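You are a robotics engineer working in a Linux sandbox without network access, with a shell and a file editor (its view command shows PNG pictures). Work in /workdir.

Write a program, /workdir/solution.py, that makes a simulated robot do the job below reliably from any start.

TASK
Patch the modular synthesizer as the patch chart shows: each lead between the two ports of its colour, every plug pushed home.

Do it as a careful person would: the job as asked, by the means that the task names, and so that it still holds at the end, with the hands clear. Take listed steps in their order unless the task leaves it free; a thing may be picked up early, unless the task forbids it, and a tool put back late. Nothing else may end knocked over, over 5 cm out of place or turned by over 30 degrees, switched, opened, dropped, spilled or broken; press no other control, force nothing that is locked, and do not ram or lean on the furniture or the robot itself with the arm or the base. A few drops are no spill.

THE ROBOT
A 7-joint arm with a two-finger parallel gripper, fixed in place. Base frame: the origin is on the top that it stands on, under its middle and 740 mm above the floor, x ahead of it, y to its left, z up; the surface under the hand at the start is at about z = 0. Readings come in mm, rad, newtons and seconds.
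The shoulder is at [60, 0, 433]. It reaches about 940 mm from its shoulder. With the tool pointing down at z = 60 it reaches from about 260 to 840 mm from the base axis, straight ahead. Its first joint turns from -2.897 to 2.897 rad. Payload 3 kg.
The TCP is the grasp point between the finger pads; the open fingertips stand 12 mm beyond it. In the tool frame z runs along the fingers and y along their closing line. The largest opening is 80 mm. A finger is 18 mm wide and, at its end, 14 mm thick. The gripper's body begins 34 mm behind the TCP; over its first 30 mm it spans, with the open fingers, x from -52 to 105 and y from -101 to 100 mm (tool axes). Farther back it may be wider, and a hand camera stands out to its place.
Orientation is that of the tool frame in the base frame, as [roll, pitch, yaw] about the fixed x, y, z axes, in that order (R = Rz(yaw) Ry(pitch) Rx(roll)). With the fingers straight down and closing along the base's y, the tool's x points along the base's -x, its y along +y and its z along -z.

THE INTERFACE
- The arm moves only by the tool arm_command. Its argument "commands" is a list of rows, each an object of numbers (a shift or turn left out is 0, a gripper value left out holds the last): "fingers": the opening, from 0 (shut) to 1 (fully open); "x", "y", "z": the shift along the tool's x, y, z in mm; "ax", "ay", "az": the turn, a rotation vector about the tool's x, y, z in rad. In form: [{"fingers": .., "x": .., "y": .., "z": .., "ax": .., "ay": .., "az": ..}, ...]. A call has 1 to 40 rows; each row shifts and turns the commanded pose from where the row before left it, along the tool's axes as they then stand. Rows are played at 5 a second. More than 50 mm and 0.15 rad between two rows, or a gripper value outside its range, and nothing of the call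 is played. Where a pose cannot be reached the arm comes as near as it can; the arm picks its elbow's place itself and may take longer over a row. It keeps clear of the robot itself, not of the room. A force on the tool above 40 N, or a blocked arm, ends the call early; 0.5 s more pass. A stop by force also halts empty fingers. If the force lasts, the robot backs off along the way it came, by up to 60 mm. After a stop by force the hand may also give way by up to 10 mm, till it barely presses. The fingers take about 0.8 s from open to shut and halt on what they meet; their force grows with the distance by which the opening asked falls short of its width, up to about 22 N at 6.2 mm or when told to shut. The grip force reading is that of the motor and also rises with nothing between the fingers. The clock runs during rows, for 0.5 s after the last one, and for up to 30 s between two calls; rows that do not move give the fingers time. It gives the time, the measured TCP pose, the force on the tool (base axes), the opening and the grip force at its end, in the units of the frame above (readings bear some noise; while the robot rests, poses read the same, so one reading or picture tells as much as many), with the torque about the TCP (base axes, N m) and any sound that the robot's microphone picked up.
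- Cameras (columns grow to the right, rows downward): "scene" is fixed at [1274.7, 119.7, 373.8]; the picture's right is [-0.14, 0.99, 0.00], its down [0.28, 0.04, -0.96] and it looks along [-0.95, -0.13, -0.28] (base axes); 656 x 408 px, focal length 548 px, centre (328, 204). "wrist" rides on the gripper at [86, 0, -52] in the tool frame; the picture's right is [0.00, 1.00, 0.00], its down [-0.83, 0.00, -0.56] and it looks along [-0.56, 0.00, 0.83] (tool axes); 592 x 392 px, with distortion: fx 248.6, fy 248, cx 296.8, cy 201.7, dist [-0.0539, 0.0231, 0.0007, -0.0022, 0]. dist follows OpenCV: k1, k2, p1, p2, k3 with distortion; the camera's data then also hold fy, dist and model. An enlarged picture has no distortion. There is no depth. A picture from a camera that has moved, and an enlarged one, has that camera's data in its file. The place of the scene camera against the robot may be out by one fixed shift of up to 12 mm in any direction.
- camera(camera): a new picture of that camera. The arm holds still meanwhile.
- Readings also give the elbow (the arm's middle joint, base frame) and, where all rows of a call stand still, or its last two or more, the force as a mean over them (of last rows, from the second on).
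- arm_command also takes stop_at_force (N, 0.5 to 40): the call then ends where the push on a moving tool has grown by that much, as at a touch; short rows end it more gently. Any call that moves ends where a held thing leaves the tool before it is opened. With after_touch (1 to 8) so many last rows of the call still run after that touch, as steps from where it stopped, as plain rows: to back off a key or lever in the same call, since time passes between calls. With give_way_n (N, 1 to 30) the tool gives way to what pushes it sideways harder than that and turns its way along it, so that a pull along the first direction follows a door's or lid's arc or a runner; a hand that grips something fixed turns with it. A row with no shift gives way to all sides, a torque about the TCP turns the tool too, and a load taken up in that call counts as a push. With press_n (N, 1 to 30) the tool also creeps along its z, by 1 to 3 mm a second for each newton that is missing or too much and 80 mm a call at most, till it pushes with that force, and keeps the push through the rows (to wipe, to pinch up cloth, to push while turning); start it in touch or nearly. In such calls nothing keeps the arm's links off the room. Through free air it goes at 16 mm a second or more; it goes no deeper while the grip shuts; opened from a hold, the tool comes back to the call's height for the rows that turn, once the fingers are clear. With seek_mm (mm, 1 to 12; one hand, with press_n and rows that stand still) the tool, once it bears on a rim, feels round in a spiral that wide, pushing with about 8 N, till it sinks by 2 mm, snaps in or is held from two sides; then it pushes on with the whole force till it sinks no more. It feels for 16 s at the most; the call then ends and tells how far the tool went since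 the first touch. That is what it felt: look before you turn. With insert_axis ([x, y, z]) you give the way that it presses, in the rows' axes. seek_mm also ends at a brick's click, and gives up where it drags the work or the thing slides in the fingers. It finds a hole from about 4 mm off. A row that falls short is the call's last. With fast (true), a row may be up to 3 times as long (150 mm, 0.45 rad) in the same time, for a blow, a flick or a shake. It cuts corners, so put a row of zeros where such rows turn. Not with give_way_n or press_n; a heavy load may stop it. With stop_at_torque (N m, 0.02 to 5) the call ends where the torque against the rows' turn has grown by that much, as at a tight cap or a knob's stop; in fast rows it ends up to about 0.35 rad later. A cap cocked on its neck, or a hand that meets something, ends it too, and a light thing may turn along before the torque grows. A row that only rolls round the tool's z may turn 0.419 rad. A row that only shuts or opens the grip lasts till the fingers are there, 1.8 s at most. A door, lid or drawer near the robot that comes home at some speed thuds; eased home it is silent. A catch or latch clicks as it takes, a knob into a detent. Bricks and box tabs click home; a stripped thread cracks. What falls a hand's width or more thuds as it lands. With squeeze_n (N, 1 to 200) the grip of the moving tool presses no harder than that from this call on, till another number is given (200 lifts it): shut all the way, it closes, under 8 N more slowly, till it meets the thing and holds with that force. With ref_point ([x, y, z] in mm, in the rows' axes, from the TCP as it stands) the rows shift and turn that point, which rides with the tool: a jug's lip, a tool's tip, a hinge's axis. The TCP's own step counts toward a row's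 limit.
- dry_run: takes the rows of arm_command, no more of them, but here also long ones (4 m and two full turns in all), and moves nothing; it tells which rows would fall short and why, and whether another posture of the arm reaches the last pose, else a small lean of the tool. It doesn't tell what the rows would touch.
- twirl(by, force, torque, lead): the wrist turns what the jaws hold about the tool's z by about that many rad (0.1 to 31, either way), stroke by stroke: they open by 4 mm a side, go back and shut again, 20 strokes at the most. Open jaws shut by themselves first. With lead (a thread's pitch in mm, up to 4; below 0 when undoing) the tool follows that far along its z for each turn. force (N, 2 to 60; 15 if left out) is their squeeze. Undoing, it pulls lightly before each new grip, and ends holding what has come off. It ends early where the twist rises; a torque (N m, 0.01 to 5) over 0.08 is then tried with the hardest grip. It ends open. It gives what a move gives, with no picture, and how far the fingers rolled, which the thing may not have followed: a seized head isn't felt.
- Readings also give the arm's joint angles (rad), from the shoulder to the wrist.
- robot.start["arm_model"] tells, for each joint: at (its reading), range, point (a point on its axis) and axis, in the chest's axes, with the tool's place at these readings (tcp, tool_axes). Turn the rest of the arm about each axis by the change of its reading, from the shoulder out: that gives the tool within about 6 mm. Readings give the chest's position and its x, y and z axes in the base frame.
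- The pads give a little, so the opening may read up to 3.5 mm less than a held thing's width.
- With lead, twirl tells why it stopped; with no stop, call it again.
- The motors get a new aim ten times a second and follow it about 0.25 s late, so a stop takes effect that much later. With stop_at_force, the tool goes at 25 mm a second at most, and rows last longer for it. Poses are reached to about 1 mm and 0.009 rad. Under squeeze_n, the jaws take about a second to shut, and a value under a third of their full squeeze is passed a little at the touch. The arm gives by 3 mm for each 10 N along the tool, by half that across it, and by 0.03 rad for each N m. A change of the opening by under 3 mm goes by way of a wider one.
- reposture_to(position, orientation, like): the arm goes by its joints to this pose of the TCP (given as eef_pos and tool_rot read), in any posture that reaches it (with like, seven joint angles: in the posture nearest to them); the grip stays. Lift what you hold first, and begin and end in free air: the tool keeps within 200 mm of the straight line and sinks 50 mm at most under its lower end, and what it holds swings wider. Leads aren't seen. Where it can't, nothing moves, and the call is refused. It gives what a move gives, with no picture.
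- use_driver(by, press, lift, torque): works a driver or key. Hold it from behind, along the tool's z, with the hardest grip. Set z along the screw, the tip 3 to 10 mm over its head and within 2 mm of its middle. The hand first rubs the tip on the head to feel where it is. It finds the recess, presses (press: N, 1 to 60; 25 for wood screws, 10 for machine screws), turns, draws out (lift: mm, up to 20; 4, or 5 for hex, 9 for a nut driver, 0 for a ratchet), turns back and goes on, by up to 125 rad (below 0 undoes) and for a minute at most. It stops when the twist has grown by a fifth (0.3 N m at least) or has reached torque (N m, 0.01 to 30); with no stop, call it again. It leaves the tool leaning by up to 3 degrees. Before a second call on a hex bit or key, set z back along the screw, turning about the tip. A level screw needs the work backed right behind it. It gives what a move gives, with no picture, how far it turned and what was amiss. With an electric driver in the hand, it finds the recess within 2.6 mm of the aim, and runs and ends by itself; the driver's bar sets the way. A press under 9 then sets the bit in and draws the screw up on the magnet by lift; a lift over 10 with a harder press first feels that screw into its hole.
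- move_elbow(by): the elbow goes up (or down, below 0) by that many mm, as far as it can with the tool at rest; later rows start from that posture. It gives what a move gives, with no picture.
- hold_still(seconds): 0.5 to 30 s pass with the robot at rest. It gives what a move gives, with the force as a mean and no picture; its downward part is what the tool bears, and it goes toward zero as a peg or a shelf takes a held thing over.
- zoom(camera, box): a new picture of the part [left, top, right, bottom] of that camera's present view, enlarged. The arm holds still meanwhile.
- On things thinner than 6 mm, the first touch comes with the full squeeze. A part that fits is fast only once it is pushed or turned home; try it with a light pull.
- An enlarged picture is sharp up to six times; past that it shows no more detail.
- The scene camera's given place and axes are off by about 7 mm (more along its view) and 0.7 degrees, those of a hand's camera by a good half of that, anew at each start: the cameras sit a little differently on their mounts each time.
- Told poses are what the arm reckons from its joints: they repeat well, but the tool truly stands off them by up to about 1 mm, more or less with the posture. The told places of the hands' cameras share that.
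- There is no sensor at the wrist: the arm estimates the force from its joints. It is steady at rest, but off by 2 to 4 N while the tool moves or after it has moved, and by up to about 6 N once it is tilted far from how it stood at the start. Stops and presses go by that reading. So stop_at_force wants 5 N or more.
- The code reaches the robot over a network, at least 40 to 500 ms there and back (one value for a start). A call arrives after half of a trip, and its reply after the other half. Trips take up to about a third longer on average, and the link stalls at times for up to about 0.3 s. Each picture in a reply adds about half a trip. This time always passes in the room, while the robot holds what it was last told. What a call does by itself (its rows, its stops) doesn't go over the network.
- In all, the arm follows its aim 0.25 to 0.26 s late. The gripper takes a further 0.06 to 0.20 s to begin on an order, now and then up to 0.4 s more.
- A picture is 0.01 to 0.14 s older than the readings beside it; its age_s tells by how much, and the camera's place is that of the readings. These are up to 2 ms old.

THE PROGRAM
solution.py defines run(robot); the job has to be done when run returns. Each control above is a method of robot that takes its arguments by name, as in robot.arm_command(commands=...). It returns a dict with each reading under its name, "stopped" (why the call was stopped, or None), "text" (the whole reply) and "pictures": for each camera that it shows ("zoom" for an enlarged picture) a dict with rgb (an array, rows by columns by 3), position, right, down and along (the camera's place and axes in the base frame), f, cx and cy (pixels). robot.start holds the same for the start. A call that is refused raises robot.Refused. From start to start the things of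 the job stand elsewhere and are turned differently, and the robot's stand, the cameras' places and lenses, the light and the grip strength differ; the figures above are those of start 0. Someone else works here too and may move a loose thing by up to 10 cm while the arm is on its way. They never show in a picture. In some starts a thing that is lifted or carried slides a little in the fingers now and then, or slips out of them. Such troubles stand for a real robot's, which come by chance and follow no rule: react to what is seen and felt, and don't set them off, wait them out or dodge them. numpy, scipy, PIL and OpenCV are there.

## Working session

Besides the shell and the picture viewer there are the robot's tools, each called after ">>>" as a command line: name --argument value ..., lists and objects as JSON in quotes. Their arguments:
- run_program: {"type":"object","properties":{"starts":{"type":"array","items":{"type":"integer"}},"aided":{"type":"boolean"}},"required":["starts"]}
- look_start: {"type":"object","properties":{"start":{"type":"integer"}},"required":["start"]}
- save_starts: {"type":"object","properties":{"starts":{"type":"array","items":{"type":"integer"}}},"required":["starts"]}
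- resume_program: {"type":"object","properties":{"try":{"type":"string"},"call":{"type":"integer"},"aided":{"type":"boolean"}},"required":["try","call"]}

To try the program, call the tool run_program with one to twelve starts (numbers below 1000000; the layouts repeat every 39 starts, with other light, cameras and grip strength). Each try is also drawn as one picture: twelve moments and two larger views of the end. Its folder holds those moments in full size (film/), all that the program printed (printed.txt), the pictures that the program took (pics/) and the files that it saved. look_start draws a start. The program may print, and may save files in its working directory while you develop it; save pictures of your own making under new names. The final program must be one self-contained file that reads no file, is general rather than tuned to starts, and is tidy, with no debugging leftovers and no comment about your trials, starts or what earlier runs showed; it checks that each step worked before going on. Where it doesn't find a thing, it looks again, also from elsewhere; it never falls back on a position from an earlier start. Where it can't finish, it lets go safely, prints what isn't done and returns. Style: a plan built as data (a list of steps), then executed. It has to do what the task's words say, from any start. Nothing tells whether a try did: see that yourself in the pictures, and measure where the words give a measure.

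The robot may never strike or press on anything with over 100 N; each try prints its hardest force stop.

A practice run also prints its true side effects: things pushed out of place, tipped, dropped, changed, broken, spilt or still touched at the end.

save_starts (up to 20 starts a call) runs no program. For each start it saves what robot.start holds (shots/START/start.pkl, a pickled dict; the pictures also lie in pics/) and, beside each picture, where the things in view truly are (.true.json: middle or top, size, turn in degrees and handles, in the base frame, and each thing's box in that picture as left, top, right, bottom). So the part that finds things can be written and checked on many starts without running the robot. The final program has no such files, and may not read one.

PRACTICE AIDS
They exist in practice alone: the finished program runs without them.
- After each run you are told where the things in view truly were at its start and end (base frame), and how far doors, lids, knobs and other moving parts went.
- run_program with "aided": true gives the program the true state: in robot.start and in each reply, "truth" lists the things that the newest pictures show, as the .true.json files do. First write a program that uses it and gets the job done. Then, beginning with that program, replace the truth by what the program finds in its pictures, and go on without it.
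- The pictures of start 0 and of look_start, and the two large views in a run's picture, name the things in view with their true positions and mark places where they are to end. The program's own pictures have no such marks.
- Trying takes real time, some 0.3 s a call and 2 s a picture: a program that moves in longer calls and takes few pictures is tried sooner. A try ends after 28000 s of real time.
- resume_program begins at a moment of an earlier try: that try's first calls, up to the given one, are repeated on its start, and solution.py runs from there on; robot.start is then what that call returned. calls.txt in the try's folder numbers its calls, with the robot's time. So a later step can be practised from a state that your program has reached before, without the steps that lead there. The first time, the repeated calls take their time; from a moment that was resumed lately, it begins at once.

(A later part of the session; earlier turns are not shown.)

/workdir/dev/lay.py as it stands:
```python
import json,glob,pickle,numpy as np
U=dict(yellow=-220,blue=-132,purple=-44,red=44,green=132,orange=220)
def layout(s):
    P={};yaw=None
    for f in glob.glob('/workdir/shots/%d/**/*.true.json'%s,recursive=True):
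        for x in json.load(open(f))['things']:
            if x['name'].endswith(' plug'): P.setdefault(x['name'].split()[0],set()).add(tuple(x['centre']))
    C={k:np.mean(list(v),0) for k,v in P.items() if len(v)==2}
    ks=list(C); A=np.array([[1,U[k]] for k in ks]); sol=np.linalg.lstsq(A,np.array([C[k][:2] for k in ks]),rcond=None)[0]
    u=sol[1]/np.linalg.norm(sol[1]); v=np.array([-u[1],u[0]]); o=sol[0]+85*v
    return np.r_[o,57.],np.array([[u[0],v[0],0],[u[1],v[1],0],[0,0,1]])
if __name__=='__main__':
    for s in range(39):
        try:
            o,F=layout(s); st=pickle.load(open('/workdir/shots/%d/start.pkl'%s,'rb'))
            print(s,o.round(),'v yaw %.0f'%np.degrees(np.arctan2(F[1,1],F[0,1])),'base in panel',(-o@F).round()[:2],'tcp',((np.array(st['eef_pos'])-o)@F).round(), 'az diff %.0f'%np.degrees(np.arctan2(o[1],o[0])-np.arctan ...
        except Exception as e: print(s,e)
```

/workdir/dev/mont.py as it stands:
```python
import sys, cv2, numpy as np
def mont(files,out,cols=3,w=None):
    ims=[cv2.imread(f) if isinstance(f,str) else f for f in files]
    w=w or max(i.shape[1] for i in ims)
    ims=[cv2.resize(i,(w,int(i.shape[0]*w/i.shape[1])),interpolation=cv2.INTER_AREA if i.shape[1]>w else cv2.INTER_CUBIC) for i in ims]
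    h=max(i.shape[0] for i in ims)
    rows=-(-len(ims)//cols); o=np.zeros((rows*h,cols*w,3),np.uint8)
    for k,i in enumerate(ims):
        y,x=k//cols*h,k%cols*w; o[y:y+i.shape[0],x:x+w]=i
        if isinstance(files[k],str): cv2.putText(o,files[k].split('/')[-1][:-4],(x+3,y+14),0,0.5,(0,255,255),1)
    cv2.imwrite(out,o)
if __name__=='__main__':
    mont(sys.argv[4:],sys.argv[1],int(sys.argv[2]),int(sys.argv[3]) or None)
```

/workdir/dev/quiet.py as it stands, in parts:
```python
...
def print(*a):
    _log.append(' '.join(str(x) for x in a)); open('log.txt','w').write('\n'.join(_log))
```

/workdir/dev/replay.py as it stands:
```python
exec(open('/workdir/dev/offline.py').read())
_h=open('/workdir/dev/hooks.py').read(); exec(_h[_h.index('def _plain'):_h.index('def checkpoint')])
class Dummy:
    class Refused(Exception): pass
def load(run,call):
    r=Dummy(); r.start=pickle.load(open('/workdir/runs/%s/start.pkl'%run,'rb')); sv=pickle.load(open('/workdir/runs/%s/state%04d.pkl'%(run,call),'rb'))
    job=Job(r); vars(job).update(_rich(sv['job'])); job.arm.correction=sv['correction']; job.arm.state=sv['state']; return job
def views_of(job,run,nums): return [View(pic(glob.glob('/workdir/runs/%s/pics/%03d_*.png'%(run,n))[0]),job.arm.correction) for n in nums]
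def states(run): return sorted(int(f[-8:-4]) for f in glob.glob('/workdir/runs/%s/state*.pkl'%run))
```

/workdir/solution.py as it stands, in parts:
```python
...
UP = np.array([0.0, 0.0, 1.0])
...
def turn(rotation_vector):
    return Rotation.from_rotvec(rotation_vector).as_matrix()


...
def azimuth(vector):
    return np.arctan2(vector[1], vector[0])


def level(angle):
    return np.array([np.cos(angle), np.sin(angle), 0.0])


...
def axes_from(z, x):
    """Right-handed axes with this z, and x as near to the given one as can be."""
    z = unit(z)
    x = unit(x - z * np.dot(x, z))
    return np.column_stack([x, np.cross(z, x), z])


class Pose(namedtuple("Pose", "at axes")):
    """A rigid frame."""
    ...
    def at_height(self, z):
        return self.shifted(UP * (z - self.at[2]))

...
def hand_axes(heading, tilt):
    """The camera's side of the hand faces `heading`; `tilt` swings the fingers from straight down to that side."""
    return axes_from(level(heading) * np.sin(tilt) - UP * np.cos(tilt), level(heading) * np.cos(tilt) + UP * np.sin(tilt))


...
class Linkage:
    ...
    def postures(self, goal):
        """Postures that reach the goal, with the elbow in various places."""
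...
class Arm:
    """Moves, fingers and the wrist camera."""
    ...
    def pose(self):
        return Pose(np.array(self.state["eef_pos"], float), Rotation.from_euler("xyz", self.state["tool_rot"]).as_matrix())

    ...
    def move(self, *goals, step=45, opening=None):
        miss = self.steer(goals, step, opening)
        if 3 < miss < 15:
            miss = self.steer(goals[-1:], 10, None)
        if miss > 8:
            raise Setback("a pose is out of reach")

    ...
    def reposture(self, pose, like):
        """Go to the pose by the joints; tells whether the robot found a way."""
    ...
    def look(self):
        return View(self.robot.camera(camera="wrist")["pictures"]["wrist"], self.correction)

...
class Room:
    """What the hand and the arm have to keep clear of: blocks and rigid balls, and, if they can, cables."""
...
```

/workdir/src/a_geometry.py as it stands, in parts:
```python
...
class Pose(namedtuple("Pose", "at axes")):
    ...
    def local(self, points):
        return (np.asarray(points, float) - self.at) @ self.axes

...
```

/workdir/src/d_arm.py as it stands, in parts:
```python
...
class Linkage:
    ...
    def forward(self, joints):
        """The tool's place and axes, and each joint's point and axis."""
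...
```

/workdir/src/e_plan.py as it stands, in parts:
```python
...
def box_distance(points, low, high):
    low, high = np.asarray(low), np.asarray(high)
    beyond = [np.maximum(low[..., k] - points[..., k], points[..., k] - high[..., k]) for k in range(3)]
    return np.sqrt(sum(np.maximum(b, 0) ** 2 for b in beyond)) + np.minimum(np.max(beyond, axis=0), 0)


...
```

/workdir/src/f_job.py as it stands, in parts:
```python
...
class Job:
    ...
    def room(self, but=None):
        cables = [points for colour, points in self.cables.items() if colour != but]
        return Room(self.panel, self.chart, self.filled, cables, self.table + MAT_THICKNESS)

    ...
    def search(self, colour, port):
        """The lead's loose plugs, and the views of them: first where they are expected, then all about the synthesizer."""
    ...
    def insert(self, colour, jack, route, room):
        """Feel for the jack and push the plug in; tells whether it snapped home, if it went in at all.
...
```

View /workdir/view/m.png

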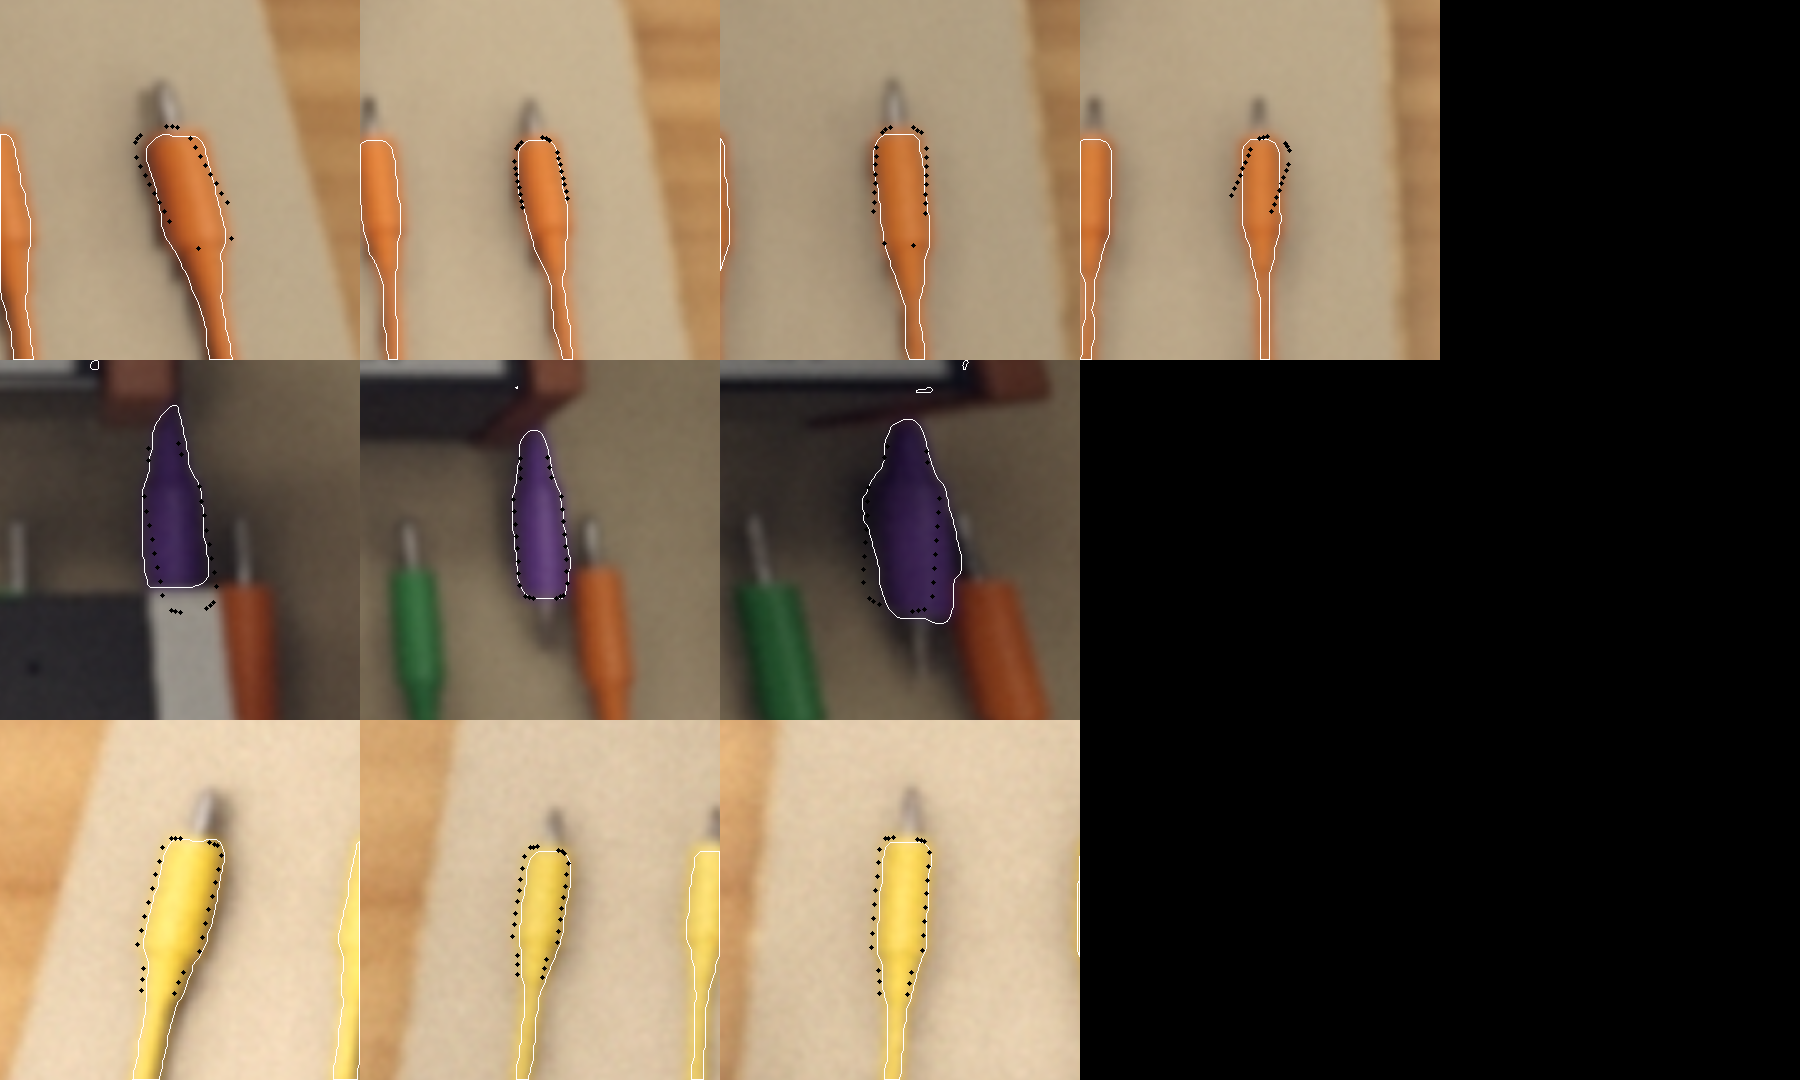

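View /workdir/view/m2.png

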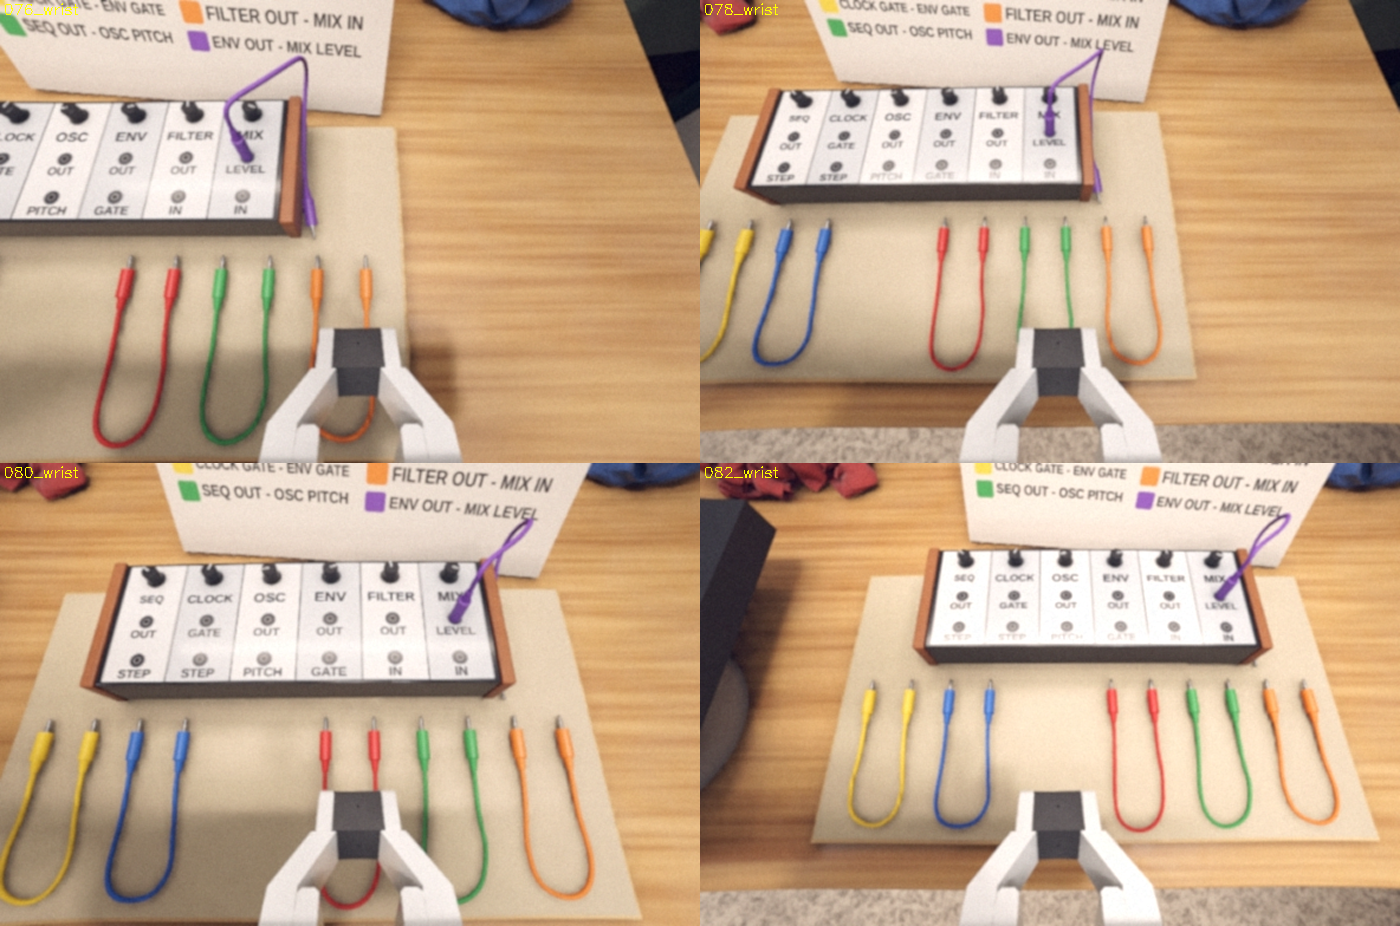

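```bash
cd /workdir; cat > dev/aims.py <<'E'
import re,sys,glob,numpy as np
np.set_printoptions(precision=1,suppress=True)
sys.path.insert(0,'/workdir/dev')
from lay import layout
def nums(s): return [float(x) for x in re.findall(r'-?\d+\.?\d*(?:e-?\d+)?',s)]
for pat in sys.argv[1:]:
  for f in sorted(glob.glob('/workdir/runs/%s/log.txt'%pat)):
    s=int(f.split('start')[1].split('/')[0]); o,F=layout(s%39); lean=None; first=True
    for l in open(f):
        if l.startswith('STEP plug_in'): step=' '.join(l.split()[2:4])
        if l.startswith('route slant'): lean=float(re.search(r'lean (\S+)',l).group(1)); slant=l.split()[2]; first=True
        if l.startswith('held'): held=nums(l)
        if l.startswith('press'): m=re.search(r": \[(.*?)\]",l); went=np.array(nums(m.group(1)))@F if m else np.zeros(3)
        if l.startswith('seek') and lean is not None:
            e=np.array(nums(l)[:3]); a=np.radians(lean); side=np.array([-np.sin(a),np.cos(a),0]); acr=np.cross([0,0,1],side)
            if first: print(f.split('/')[-2][1:],'%-9s'%step[:9] if 0 else step[0]+step[-2:],'sl',slant,'ln %4d'%lean,'held',np.array(held[:4]),'uv',e[:2],'s/a',np.array([e@side,e@acr]),'went',np.array([went@side,went@acr,went[2]]),'z %.1f'%e[2],l.split()[-1][0])
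            first=False
E
python3 dev/aims.py '016*' '018*' | sed 's/  */ /g; s/\[ /[/g'
```

```text
16_start10 o4B sl 43 ln 40 held [2. 0.8 -0.9 0.7] uv [-0.7 0.4] s/a [0.7 0.3] went [0. 0. -5.8] z 16.1 T
16_start10 p5B sl 40 ln -120 held [1. -0.6 -0.7 0.7] uv [-0.3 -0.1] s/a [-0.2 -0.2] went [-0.1 0.2 -9.6] z 16.5 F
16_start10 p5B sl 36 ln -120 held [0.8 -0.4 -0.9 1. ] uv [0.1 0.9] s/a [-0.4 0.8] went [0. -0.7 -9.4] z 16.5 F
16_start10 p5B sl 43 ln -140 held [1.4 -0.6 -0.8 1.7] uv [0.5 -0.2] s/a [0.5 0.3] went [0.4 0.2 -8.8] z 16.0 F
16_start13 o4B sl 43 ln -40 held [2.8 -0.1 0.3 -0. ] uv [-0.1 0.9] s/a [0.6 0.6] went [0.2 0.3 -5.9] z 16.3 T
16_start13 p5B sl 43 ln -40 held [1.7 0.1 0.6 3.3] uv [0.6 0.5] s/a [0.8 -0.1] went [0.6 0. -6.1] z 15.7 T
16_start13 p3B sl -54 ln -170 held [-0.1 -6.4 0.3 -8.3] uv [-0.5 0.7] s/a [-0.8 -0.4] went [3.9 -0.1 -0.1] z 16.3 F
16_start13 o5F sl -62 ln 170 held [-0.2 0.7 0.5 -0.2] uv [0. -0.2] s/a [0.2 0.1] went [0.3 0.1 -6.1] z 15.8 T
16_start13 b2B sl 43 ln 140 held [1.4 -1.5 0.6 3. ] uv [-0.3 0.1] s/a [0.2 -0.3] went [-2.1 -0.3 -14.1] z 16.9 T
16_start13 b4F sl -62 ln -170 held [0. -1.2 0.7 -2.3] uv [-0.3 -0.3] s/a [0.3 -0.4] went [-1.8 0.6 -13.4] z 17.0 T
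16_start13 y1B sl 43 ln 40 held [2.1 0.4 0.7 0.7] uv [0.6 0.6] s/a [0.1 -0.8] went [0.8 -0.1 -5.9] z 16.2 T
16_start13 y3F sl 48 ln 150 held [1.6 -0.6 0.7 -3.2] uv [-0.5 0.1] s/a [0.1 -0.5] went [-1.3 0.1 -9.5] z 16.1 F
16_start13 g0B sl 43 ln 20 held [2.5 -0.6 0.8 3.2] uv [-0.3 0.2] s/a [0.3 0.2] went [-0.1 0.2 -5.9] z 15.8 T
16_start13 g2F sl -62 ln -180 held [0.1 -2.2 0.3 -2.1] uv [0.4 0.3] s/a [-0.3 0.4] went [-1.8 -1.6 -2.4] z 16.9 F
16_start13 g2F sl 36 ln 120 held [3.3 -0.9 0.6 3.9] uv [0.5 -0.4] s/a [-0.2 0.6] went [0.1 -0.6 -13.1] z 16.2 T
16_start13 r0F sl 40 ln 140 held [2.8 -1.8 0.1 5.6] uv [0.3 -0.8] s/a [0.4 0.7] went [-1.2 -0.5 -13.7] z 15.9 T
16_start6 o4B sl 36 ln 40 held [-0.1 -0.7 0. 0.6] uv [0. -0.9] s/a [-0.7 0.6] went [0.2 -0.3 -8.1] z 15.8 T
16_start6 p5B sl 43 ln 40 held [-0.8 -0.4 -0.5 3.3] uv [0.2 0.1] s/a [-0.1 -0.2] went [0.4 0. -5.3] z 16.9 T
18_start0 p5B sl 43 ln 40 held [1.9 -0.2 0.9 0.4] uv [0.4 -0.6] s/a [-0.7 0.1] went [-0.1 0.2 -7.5] z -2.4 T
18_start10 p5B sl 43 ln 140 held [1.9 -0.6 -1. 2.1] uv [0.8 2. ] s/a [-2. -0.7] went [-0.2 -0.3 -6. ] z -0.8 T
18_start10 p3B sl 40 ln 40 held [1.5 -1.1 -0.5 3.6] uv [0.8 0.5] s/a [-0.1 -0.9] went [0.5 -0.9 -6.3] z -1.8 T
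18_start10 o4B sl 43 ln -90 held [1.7 0.7 -0.9 0.9] uv [-0.1 2.6] s/a [-0.1 2.6] went [0.1 2.6 -14.2] z -1.1 T
18_start10 o5F sl 48 ln -180 held [-1.3 -0.7 -0.9 -1.9] uv [0.6 4.1] s/a [-4.1 0.6] went [-3.8 0.8 -14.1] z -0.6 T
18_start10 b2B sl 43 ln 30 held [1.5 -1.8 -0.7 1.9] uv [0.7 0.5] s/a [0.1 -0.8] went [-0.3 0.2 -5.9] z -1.4 T
18_start10 b4F sl 48 ln -170 held [0. -0.4 -1.2 0.4] uv [0.4 2.8] s/a [-2.7 0.8] went [-2.2 1. -13.4] z -1.7 T
18_start10 y1B sl 40 ln 140 held [1.4 -0.7 -0.3 -3.2] uv [-4.1 -2.3] s/a [4.4 -1.7] went [4.4 -1.1 -5.6] z 7.7 F
18_start13 p5B sl 40 ln 40 held [2.5 -1.5 0.1 2.9] uv [1. 0.2] s/a [-0.5 -0.9] went [0.2 -0.4 -5.8] z -0.7 T
18_start13 p3B sl 54 ln 150 held [-1.6 -0.8 0.4 1.3] uv [0.5 1.5] s/a [-1.6 -0.3] went [-0.8 0. -12.4] z -0.3 T
18_start4 p5B sl 43 ln 40 held [0.6 -0.1 -0.5 -1. ] uv [2.4 -1.8] s/a [-2.9 -0.7] went [-2.3 -0.2 -14. ] z -0.8 T
18_start4 p3B sl 54 ln 160 held [0. 0.7 -0.7 -5.1] uv [1.5 3.6] s/a [-3.9 0.2] went [-3. -0.1 -10.6] z 2.0 F
18_start4 o4B sl -45 ln 20 held [0.1 7.5 -0.7 6.3] uv [2.3 3.2] s/a [2.2 -3.3] went [2.8 -3.5 -1.8] z 4.6 F
18_start6 p5B sl 43 ln 140 held [-0.4 -0.3 0. 5.8] uv [0.4 -1.3] s/a [0.7 1.1] went [0.3 0.6 -7.6] z 5.7 F
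```

```bash
cd /workdir; python3 dev/mont.py view/m.png 3 600 runs/018_start13/s0[2-4]*.png; ls runs/018_start13/film
```

```text
00_0s.png
01_18s.png
02_35s.png
03_62s.png
04_86s.png
05_110s.png
06_130s.png
07_160s.png
08_192s.png
09_247s.png
10_289s.png
11_328s.png
```

View /workdir/view/m.png

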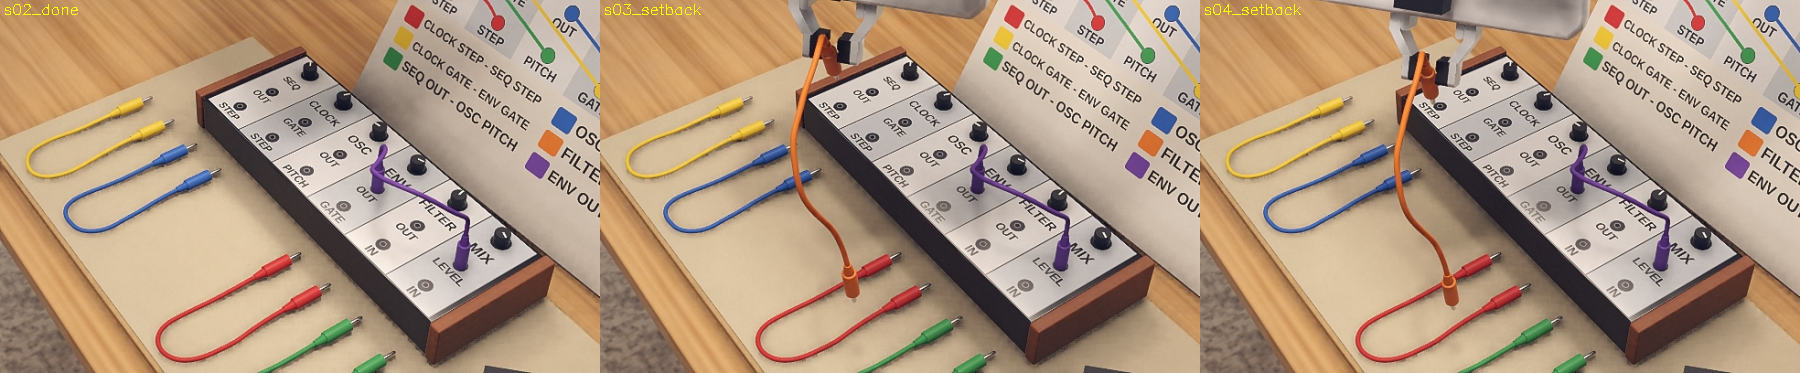

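```bash
cd /workdir; python3 - <<'E'
exec(open('/workdir/dev/looks.py').read())
run='018_start13'; job=load(run,140); L=job.arm.linkage
q=np.array([[-0.78,0.44,1.97,2.48,-0.53,0.92,-1.51]]); at,ax,P,D=L.forward(q); print('tcp',at,'\npoints',P[0]); balls=L.BALLS[:,:3]@P[:,[3,5,6]]+L.BALLS[:,3:4]*D[:,None,5]; print(balls[0]); r=job.room()
print([ (box_distance(f.local(balls[0]),lo,hi)-L.BALLS[:,4]).round() for f,lo,hi in r.blocks]); print(job.panel, job.chart.at)
E
grep -n "" runs/018_start13/log.txt | grep -A16 "STEP plug_in orange 4B 274" | tail -3 | cut -c1-170; grep -B12 "^STOP stopped in row 4" runs/018_start13/log.txt | cut -c1-170; python3 dev/mont.py view/m.png 3 640 runs/018_start13/film/1[01]*.png runs/018_start13/pics/000_scene.png
```

```text
tcp [[233.52 413.27 346.67]] 
points [[ 59.9   -0.1  433.2 ]
 [ 59.9   -0.1  433.2 ]
 [155.57 -94.79 719.14]
 [188.38 -20.32 732.82]
 [231.77 326.82 554.34]
 [231.77 326.82 554.34]
 [232.69 414.02 446.66]]
[[188.38 -20.32 732.82]
 [201.4   83.82 679.28]
 [167.25 170.64 634.27]
 [148.1  257.44 589.4 ]
 [156.78 326.87 553.7 ]
 [231.77 326.82 554.34]
 [232.23 370.42 500.5 ]]
[array([632., 603., 558., 529., 485., 485., 430.]), array([543., 516., 469., 440., 408., 416., 376.]), array([386., 360., 316., 311., 308., 320., 308.]), array([241., 239., 197., 195., 212., 283., 296.]), array([618., 568., 518., 485., 446., 440., 387.]), array([406., 395., 403., 437., 439., 394., 385.])]
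Pose(at=array([360.58, 350.08,  56.86]), axes=array([[-0.7 ,  0.72,  0.  ],
       [-0.72, -0.7 ,  0.  ],
       [ 0.  ,  0.  ,  1.  ]])) [489.9  128.67 217.93]
229:  prepare 0.617 1.398 71.259
230:  move [156. 273. 350.] 2 miss 0.5 0.003 F 6 [-0.29  0.72  1.92  2.52 -0.78  1.9   0.01] dq 0.00
231:  move [140. 297.  91.] 6 miss 2.1 0.014 F 6 [ 0.48  0.95  0.93  2.38 -1.16  1.52  0.29] dq 0.05
  cand [529.79 431.95  59.67] [523.33 437.22  59.31] [-0.71  0.7   0.05] [0.42 0.42 0.  ]
route slant 43 skew -12 lean 40 cost 10.0 grip 3.3 n 55 via [ -35. -163.   74.] [ -6. -29.  28.]
  prepare 0.617 1.398 71.259
  move [156. 273. 350.] 2 miss 0.5 0.003 F 6 [-0.29  0.72  1.92  2.52 -0.78  1.9   0.01] dq 0.00
  move [140. 297.  91.] 6 miss 2.1 0.014 F 6 [ 0.48  0.95  0.93  2.38 -1.16  1.52  0.29] dq 0.05
pick orange [197.95 -74.06 -40.97] [-0.    1.    0.02] refit [-0.02  0.01  0.02] [1. 1. 1. 1.] held [ 4.92  0.   21.94]
  move [153. 278.  40.] 3 miss 1.2 0.003 F 5 [ 0.52  1.03  0.8   2.35 -1.28  1.44  0.33] dq 0.01
  move [156. 273.  27.] 2 miss 1.2 0.009 F 6 [ 0.52  1.05  0.78  2.35 -1.31  1.43  0.33] dq 0.01
grip 9.5 [ 0.12 -0.04  0.7 ]
  move [156. 273. 350.] 12 miss 1.5 0.007 F 4 [-0.34  0.65  1.95  2.54 -0.76  1.86 -0.03] dq 0.04
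  prepare inf 1.455 32.317
  reposture [-0.77  0.45  1.96  2.47 -0.53  0.92 -1.5 ] [ 0.03  0.04 -0.02 -0.   -0.04  0.02  0.03] None [ 0.37 -0.31 -0.2 ]
STOP stopped in row 4: the arm was blocked; the commanded pose is now the measured one [235.2 415.1 294.7]
```

View /workdir/view/m.png

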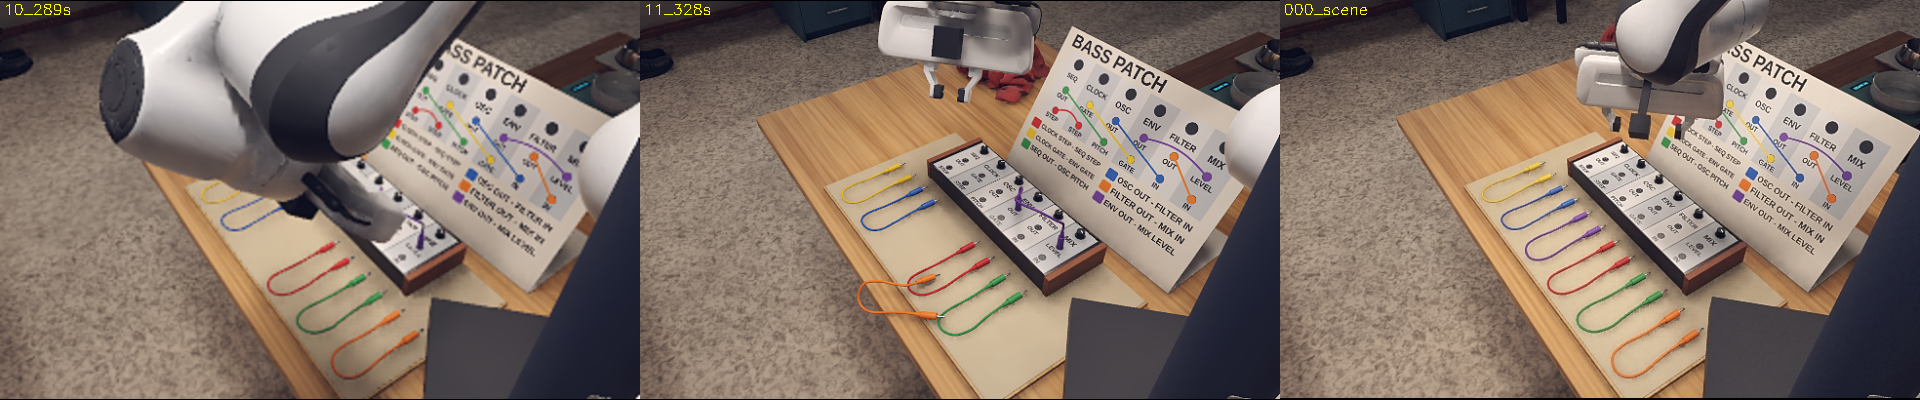

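```bash
cd /workdir; python3 - <<'E'
import pickle,numpy as np,sys
sys.path.insert(0,'dev')
from lay import layout
np.set_printoptions(precision=2,suppress=True)
for s in range(39):
    st=pickle.load(open('shots/%d/start.pkl'%s,'rb')); p=st['pictures']['scene']; o,F=layout(s)
    print(s,np.round(p['position']),np.array(p['along']),'panel',o[:2].round(),'yaw %.0f'%np.degrees(np.arctan2(F[1,0],F[0,0])),'base uv',((-o)@F)[:2].round())
E
```

```text
0 [1275.  120.  374.] [-0.95 -0.13 -0.28] panel [ 495. -114.] yaw 180 base uv [ 495. -114.]
1 [ 914. -916.  383.] [-0.68  0.67 -0.29] panel [ 285. -426.] yaw 133 base uv [506. -80.]
2 [-98. 577. 399.] [ 0.73 -0.62 -0.29] panel [498. -58.] yaw 180 base uv [498. -57.]
3 [429. 188. 595.] [-0.33 -0.78 -0.53] panel [  45. -484.] yaw 90 base uv [484.  48.]
4 [1005. -251.  749.] [-0.6   0.29 -0.75] panel [507.  99.] yaw -1 base uv [-505. -109.]
5 [-108.  661.  381.] [ 0.74 -0.61 -0.27] panel [493.  -0.] yaw -179 base uv [493.  -9.]
6 [-169.  582.  377.] [ 0.76 -0.57 -0.29] panel [491.  -3.] yaw 179 base uv [491.   6.]
7 [  7. 443. 713.] [ 0.6  -0.4  -0.69] panel [504.  -2.] yaw 179 base uv [504.   8.]
8 [-85. 363. 599.] [ 0.69 -0.46 -0.55] panel [ 495. -114.] yaw 180 base uv [ 495. -114.]
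9 [1101. -240.  742.] [-0.68  0.14 -0.71] panel [515.   0.] yaw 1 base uv [-515.    6.]
10 [ 962. -309.  768.] [-0.55  0.36 -0.75] panel [500. 111.] yaw -0 base uv [-500. -111.]
11 [1094. -336.  610.] [-0.74  0.34 -0.58] panel [509.  99.] yaw -0 base uv [-509. -101.]
12 [1240.  359.  378.] [-0.91 -0.31 -0.28] panel [488.   8.] yaw -180 base uv [488.   8.]
13 [-337.  282.  725.] [ 0.71  0.15 -0.69] panel [361. 350.] yaw -134 base uv [502. -17.]
14 [ 44. 457. 678.] [ 0.58 -0.51 -0.64] panel [ 507. -105.] yaw -178 base uv [ 504. -118.]
15 [-23. 692. 443.] [ 0.66 -0.65 -0.39] panel [485.   5.] yaw 179 base uv [485.  15.]
16 [-11. 420. 747.] [ 0.58 -0.37 -0.72] panel [488.  12.] yaw 180 base uv [488.  14.]
17 [1030.  383.  704.] [-0.65 -0.3  -0.7 ] panel [495. -14.] yaw -180 base uv [495. -14.]
18 [-75. 466. 604.] [ 0.71 -0.43 -0.56] panel [505.  -6.] yaw -179 base uv [505. -11.]
19 [1021. -383.  639.] [-0.65  0.45 -0.61] panel [504.  98.] yaw -1 base uv [-503. -105.]
20 [-434.  380.  678.] [ 0.77  0.08 -0.63] panel [316. 389.] yaw -136 base uv [498.  57.]
21 [-289.  220.  751.] [ 0.62  0.28 -0.73] panel [319. 389.] yaw -133 base uv [502.  36.]
22 [-135.  514.  452.] [ 0.78 -0.51 -0.37] panel [499. -10.] yaw 179 base uv [499.  -3.]
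23 [348. 941. 816.] [-0.12 -0.58 -0.81] panel [346. 342.] yaw -136 base uv [487.   8.]
24 [948. 125. 835.] [-0.54 -0.09 -0.84] panel [453. -45.] yaw -179 base uv [452. -56.]
25 [1006.  192.  781.] [-0.59 -0.19 -0.78] panel [ 504. -100.] yaw -178 base uv [ 501. -115.]
26 [1055.  160.  757.] [-0.64 -0.13 -0.75] panel [495. -64.] yaw -180 base uv [495. -64.]
27 [-434.  290.  614.] [ 0.79  0.23 -0.56] panel [321. 380.] yaw -134 base uv [496.  31.]
28 [-152.  531.  412.] [ 0.79 -0.52 -0.32] panel [500.  -8.] yaw 179 base uv [500.   1.]
29 [1152.   88.  701.] [-0.74 -0.12 -0.66] panel [ 490. -107.] yaw -179 base uv [ 489. -113.]
30 [ 314. 1025.  774.] [-0.12 -0.66 -0.74] panel [325. 376.] yaw -135 base uv [495.  36.]
31 [-199.  345.  406.] [ 0.87 -0.33 -0.36] panel [499. -45.] yaw 179 base uv [500. -40.]
32 [978. 363. 803.] [-0.56 -0.29 -0.77] panel [490.  -9.] yaw 179 base uv [490.  -3.]
33 [1016.  282.  802.] [-0.59 -0.1  -0.8 ] panel [497.  92.] yaw -180 base uv [497.  92.]
34 [ 75. 463. 701.] [ 0.54 -0.48 -0.69] panel [495. -64.] yaw -180 base uv [495. -64.]
35 [253. 277. 762.] [ 0.21 -0.64 -0.74] panel [ 359. -356.] yaw 137 base uv [505. -15.]
36 [-43. 549. 454.] [ 0.68 -0.64 -0.36] panel [ 499. -102.] yaw -179 base uv [ 496. -115.]
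37 [1146.  276.  582.] [-0.8  -0.25 -0.54] panel [488. -59.] yaw 179 base uv [489. -53.]
38 [395. -29. 967.] [ 0.02 -0.27 -0.96] panel [ 317. -324.] yaw 134 base uv [453.   2.]
```

```bash
cd /workdir; python3 dev/mont.py view/m.png 3 640 $(for s in 0 1 12 37 23 30; do ls shots/$s/pics/*scene.png | head -1; done)
```

```text
(no output)
```

View /workdir/view/m.png

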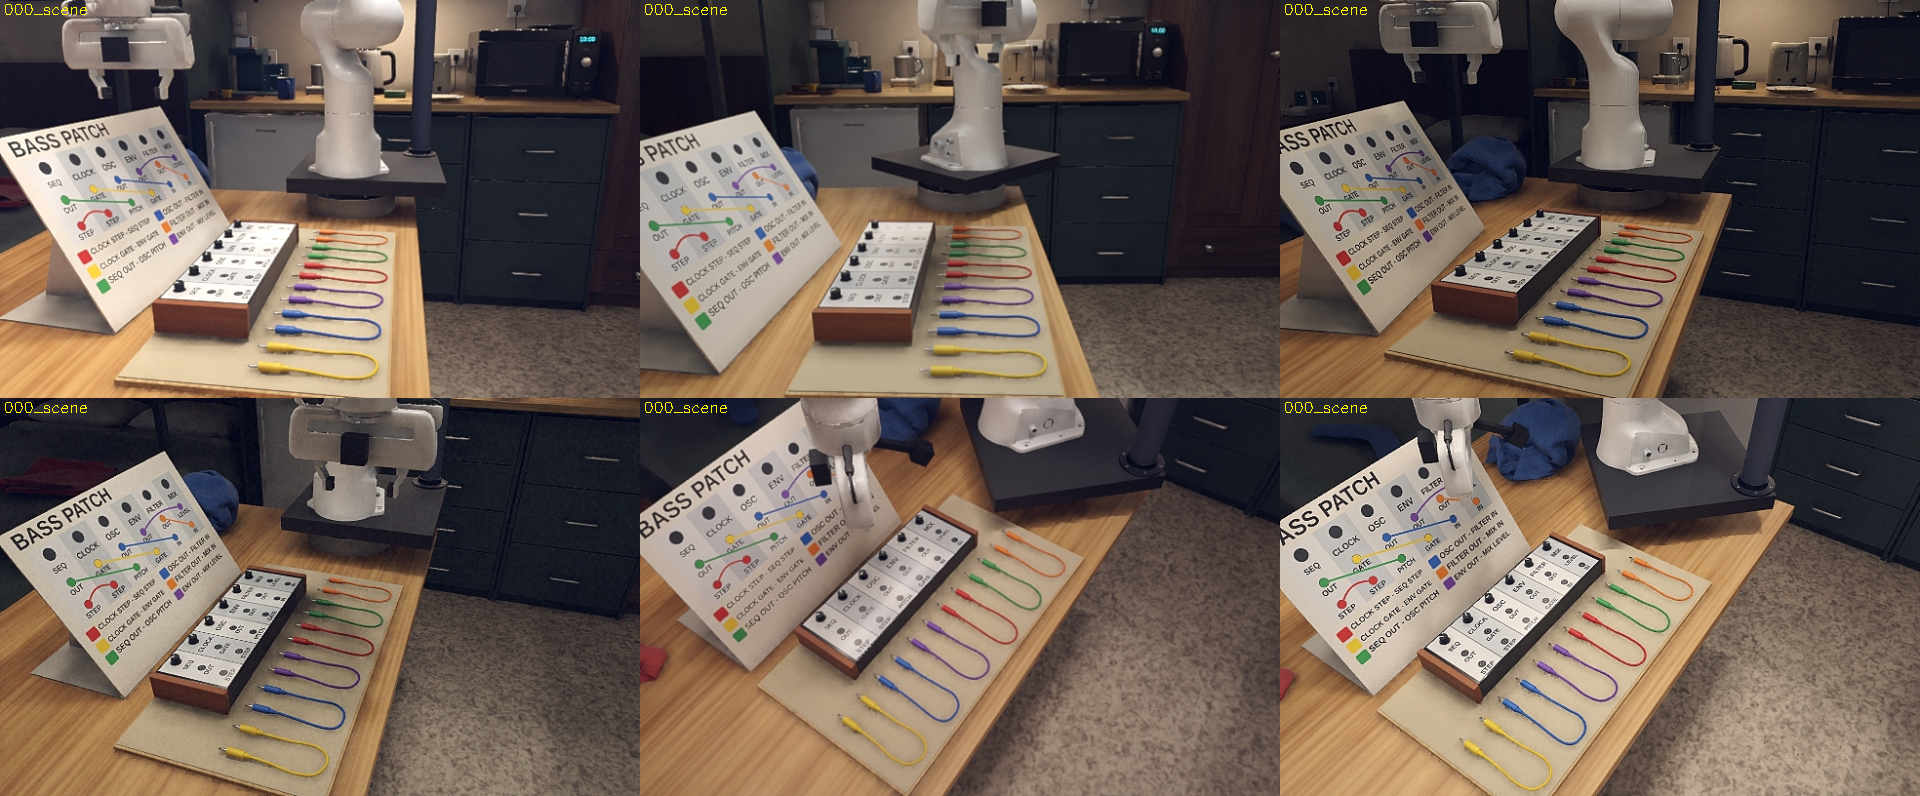

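```bash
cd /workdir; cat > dev/e10.py <<'E'
def trace(*a): pass
def run(robot):
    arm=Arm(robot); room=Room()
    arm.move(arm.pose.at_height(450),opening=0)
    for k,(at,yaw) in enumerate((((480,100,560),25),((520,-150,560),15),((560,250,560),40))):
        z=turn(UP*np.radians(yaw))@[0,1,0]; p=Pose(np.array(at,float),axes_from(z,np.cross(z,UP)))
        ps=arm.linkage.postures(p); ps=ps[np.argsort(np.abs(ps[:,2])+np.abs(ps[:,0]))] if len(ps) else []
        for q in ps[:3]:
            if arm.reposture(p,q): arm.look(); print('ok',k); break
E
cat src/[a-e]_*.py dev/e10.py | grep -v '#DEV$' > solution.py
```

```text
(no output)
```

>>> run_program --starts '[13,2]' --aided true

```text
start 13: the program crashed; ended at 8 s after 2 calls; force stops 0; side effects: none; picture: runs/019_start13/film.png
truly, at the start (base frame, mm): red patch lead middle [211.0, 433.0, 14.0]; red plug middle [285.0, 393.0, 17.0], turned -134.0 degrees; red plug middle [254.0, 361.0, 17.0], turned -134.0 degrees; yellow patch lead middle [395.0, 623.0, 14.0]; yellow plug middle [468.0, 583.0, 17.0], turned -134.0 degrees; yellow plug middle [437.0, 551.0, 17.0], turned -134.0 degrees; green patch lead middle [150.0, 370.0, 14.0]; green plug middle [223.0, 329.0, 17.0], turned -134.0 degrees; green plug middle [193.0, 298.0, 17.0], turned -134.0 degrees; blue patch lead middle [334.0, 560.0, 14.0]; blue plug middle [407.0, 519.0, 17.0], turned -134.0 degrees; blue plug middle [376.0, 488.0, 17.0], turned -134.0 degrees; orange patch lead middle [89.0, 306.0, 14.0]; orange plug middle [162.0, 266.0, 17.0], turned -134.0 degrees; orange plug middle [132.0, 234.0, 17.0], turned -134.0 degrees; purple patch lead middle [272.0, 496.0, 14.0]
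truly, at the end (base frame, mm): red patch lead middle [211.0, 433.0, 14.0]; red plug middle [285.0, 393.0, 17.0], turned -134.0 degrees; red plug middle [254.0, 361.0, 17.0], turned -134.0 degrees; yellow patch lead middle [395.0, 623.0, 14.0]; yellow plug middle [468.0, 583.0, 17.0], turned -134.0 degrees; yellow plug middle [437.0, 551.0, 17.0], turned -134.0 degrees; green patch lead middle [150.0, 370.0, 14.0]; green plug middle [223.0, 329.0, 17.0], turned -134.0 degrees; green plug middle [193.0, 298.0, 17.0], turned -134.0 degrees; blue patch lead middle [334.0, 560.0, 14.0]; blue plug middle [407.0, 519.0, 17.0], turned -134.0 degrees; blue plug middle [376.0, 488.0, 17.0], turned -134.0 degrees; orange patch lead middle [89.0, 306.0, 14.0]; orange plug middle [162.0, 266.0, 17.0], turned -134.0 degrees; orange plug middle [132.0, 234.0, 17.0], turned -134.0 degrees; purple patch lead middle [272.0, 496.0, 14.0]
Traceback (most recent call last):
  File "solution.py", line 1111, in run
    if arm.reposture(p,q): arm.look(); print('ok',k); break
       ~~~~~~~~~~~~~^^^^^
  File "solution.py", line 747, in reposture
    raise Setback(f"a move was stopped ({self.state['stopped']})")
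<run_path>.Setback: a move was stopped (the arm was blocked (forearm on something outside); the commanded pose is now the measured one)

start 2: the program crashed; ended at 13 s after 4 calls; force stops 0; side effects: none; picture: runs/019_start2/film.png
truly, at the start (base frame, mm): red patch lead middle [454.0, 108.0, 14.0]; red plug middle [476.0, 27.0, 17.0], turned 180.0 degrees; red plug middle [432.0, 27.0, 17.0], turned 180.0 degrees; yellow patch lead middle [718.0, 107.0, 14.0]; yellow plug middle [740.0, 26.0, 17.0], turned 180.0 degrees; yellow plug middle [696.0, 26.0, 17.0], turned 180.0 degrees; green patch lead middle [366.0, 107.0, 14.0]; green plug middle [388.0, 27.0, 17.0], turned 180.0 degrees; green plug middle [344.0, 27.0, 17.0], turned 180.0 degrees; blue patch lead middle [630.0, 107.0, 14.0]; blue plug middle [652.0, 26.0, 17.0], turned 180.0 degrees; blue plug middle [608.0, 27.0, 17.0], turned 180.0 degrees; orange patch lead middle [278.0, 107.0, 14.0]; orange plug middle [300.0, 27.0, 17.0], turned 180.0 degrees; orange plug middle [256.0, 27.0, 17.0], turned 180.0 degrees; purple patch lead middle [542.0, 107.0, 14.0]
truly, at the end (base frame, mm): red patch lead middle [454.0, 108.0, 14.0]; red plug middle [476.0, 27.0, 17.0], turned 180.0 degrees; red plug middle [432.0, 27.0, 17.0], turned 180.0 degrees; yellow patch lead middle [718.0, 107.0, 14.0]; yellow plug middle [740.0, 26.0, 17.0], turned 180.0 degrees; yellow plug middle [696.0, 26.0, 17.0], turned 180.0 degrees; green patch lead middle [366.0, 107.0, 14.0]; green plug middle [388.0, 27.0, 17.0], turned 180.0 degrees; green plug middle [344.0, 27.0, 17.0], turned 180.0 degrees; blue patch lead middle [630.0, 107.0, 14.0]; blue plug middle [652.0, 26.0, 17.0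], turned 180.0 degrees; blue plug middle [608.0, 27.0, 17.0], turned 180.0 degrees; orange patch lead middle [278.0, 107.0, 14.0]; orange plug middle [300.0, 27.0, 17.0], turned 180.0 degrees; orange plug middle [256.0, 27.0, 17.0], turned 180.0 degrees; purple patch lead middle [542.0, 107.0, 14.0]
ok 0
Traceback (most recent call last):
  File "solution.py", line 1111, in run
    if arm.reposture(p,q): arm.look(); print('ok',k); break
       ~~~~~~~~~~~~~^^^^^
  File "solution.py", line 747, in reposture
    raise Setback(f"a move was stopped ({self.state['stopped']})")
<run_path>.Setback: a move was stopped (the arm was blocked; the commanded pose is now the measured one)
```

```bash
cd /workdir; ls runs/019_start2/pics runs/019_start2/film runs/019_start13/film | tr '\n' ' '; cat runs/019_start2/calls.txt runs/019_start13/calls.txt | cut -c1-250; python3 dev/mont.py view/m.png 3 640 runs/019_start2/pics/00[1-9]_wrist.png $(ls runs/019_start2/film/*.png | tail -1) $(ls runs/019_start13/film/*.png | tail -1)
```

```text
runs/019_start13/film: 00_0s.png 01_0s.png 02_0s.png 03_7s.png 04_7s.png 05_7s.png 06_7s.png 07_7s.png 08_7s.png 09_8s.png 10_8s.png 11_8s.png  runs/019_start2/film: 00_0s.png 01_0s.png 02_8s.png 03_8s.png 04_8s.png 05_8s.png 06_13s.png 07_13s.png 08_13s.png 09_13s.png 10_13s.png 11_13s.png  runs/019_start2/pics: 000_scene.json 000_scene.png 000_wrist.json 000_wrist.png 004_wrist.json 004_wrist.png 1 1.0 s arm_command
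2 7.7 s reposture_to
3 7.8 s camera
4 13.1 s reposture_to
1 1.7 s arm_command
2 7.3 s reposture_to
```

View /workdir/view/m.png

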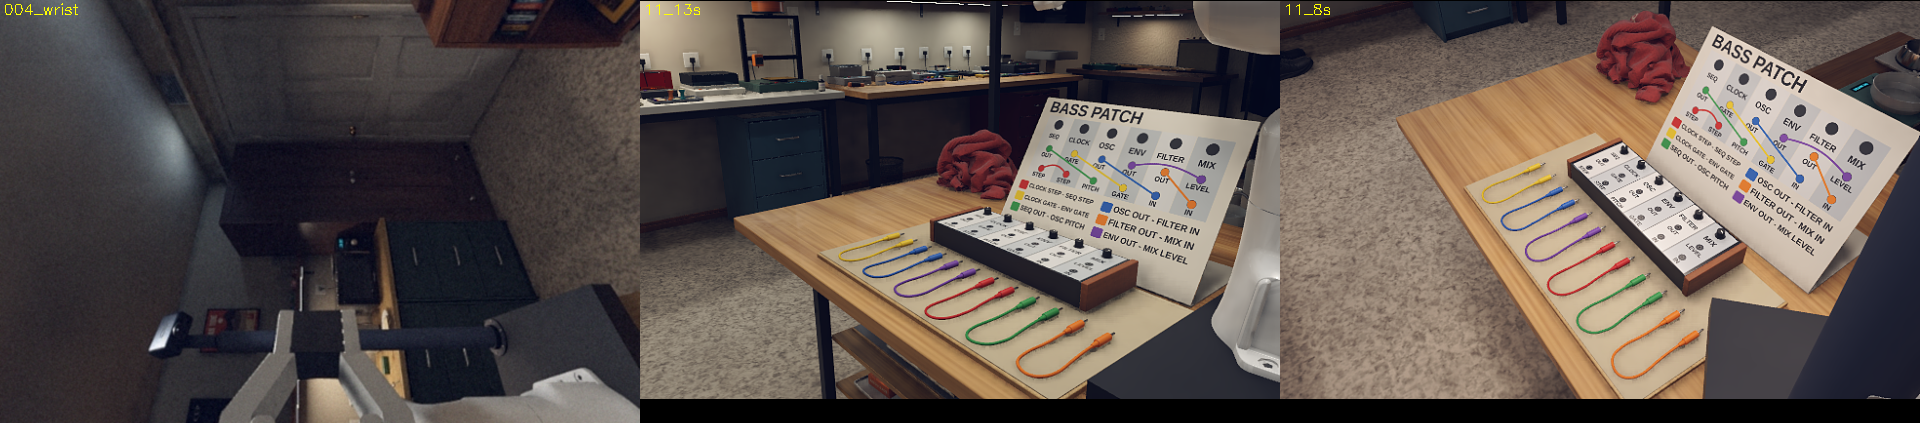

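```bash
cd /workdir; cat > dev/e10.py <<'E'
def trace(*a): pass
def run(robot):
    arm=Arm(robot); room=Room(); np.set_printoptions(precision=2,suppress=True)
    try:
        arm.move(arm.pose.at_height(350),opening=80); b0=azimuth(arm.pose.at); print('bearing',b0,arm.joints)
        for b,tilt in ((b0,-1.7),(b0,-2.3),(0,-2.0),(-b0,-2.0)):
            ax=hand_axes(b+np.pi,tilt); wrist=level(b)*430+UP*480
            arm.move(Pose(wrist+ax[:,2]*207,ax)); arm.look(); print(arm.joints)
    except Setback as e: print(e,arm.joints,arm.pose.at)
E
cat src/[a-e]_*.py dev/e10.py | grep -v '#DEV$' > solution.py
```

```text
(no output)
```

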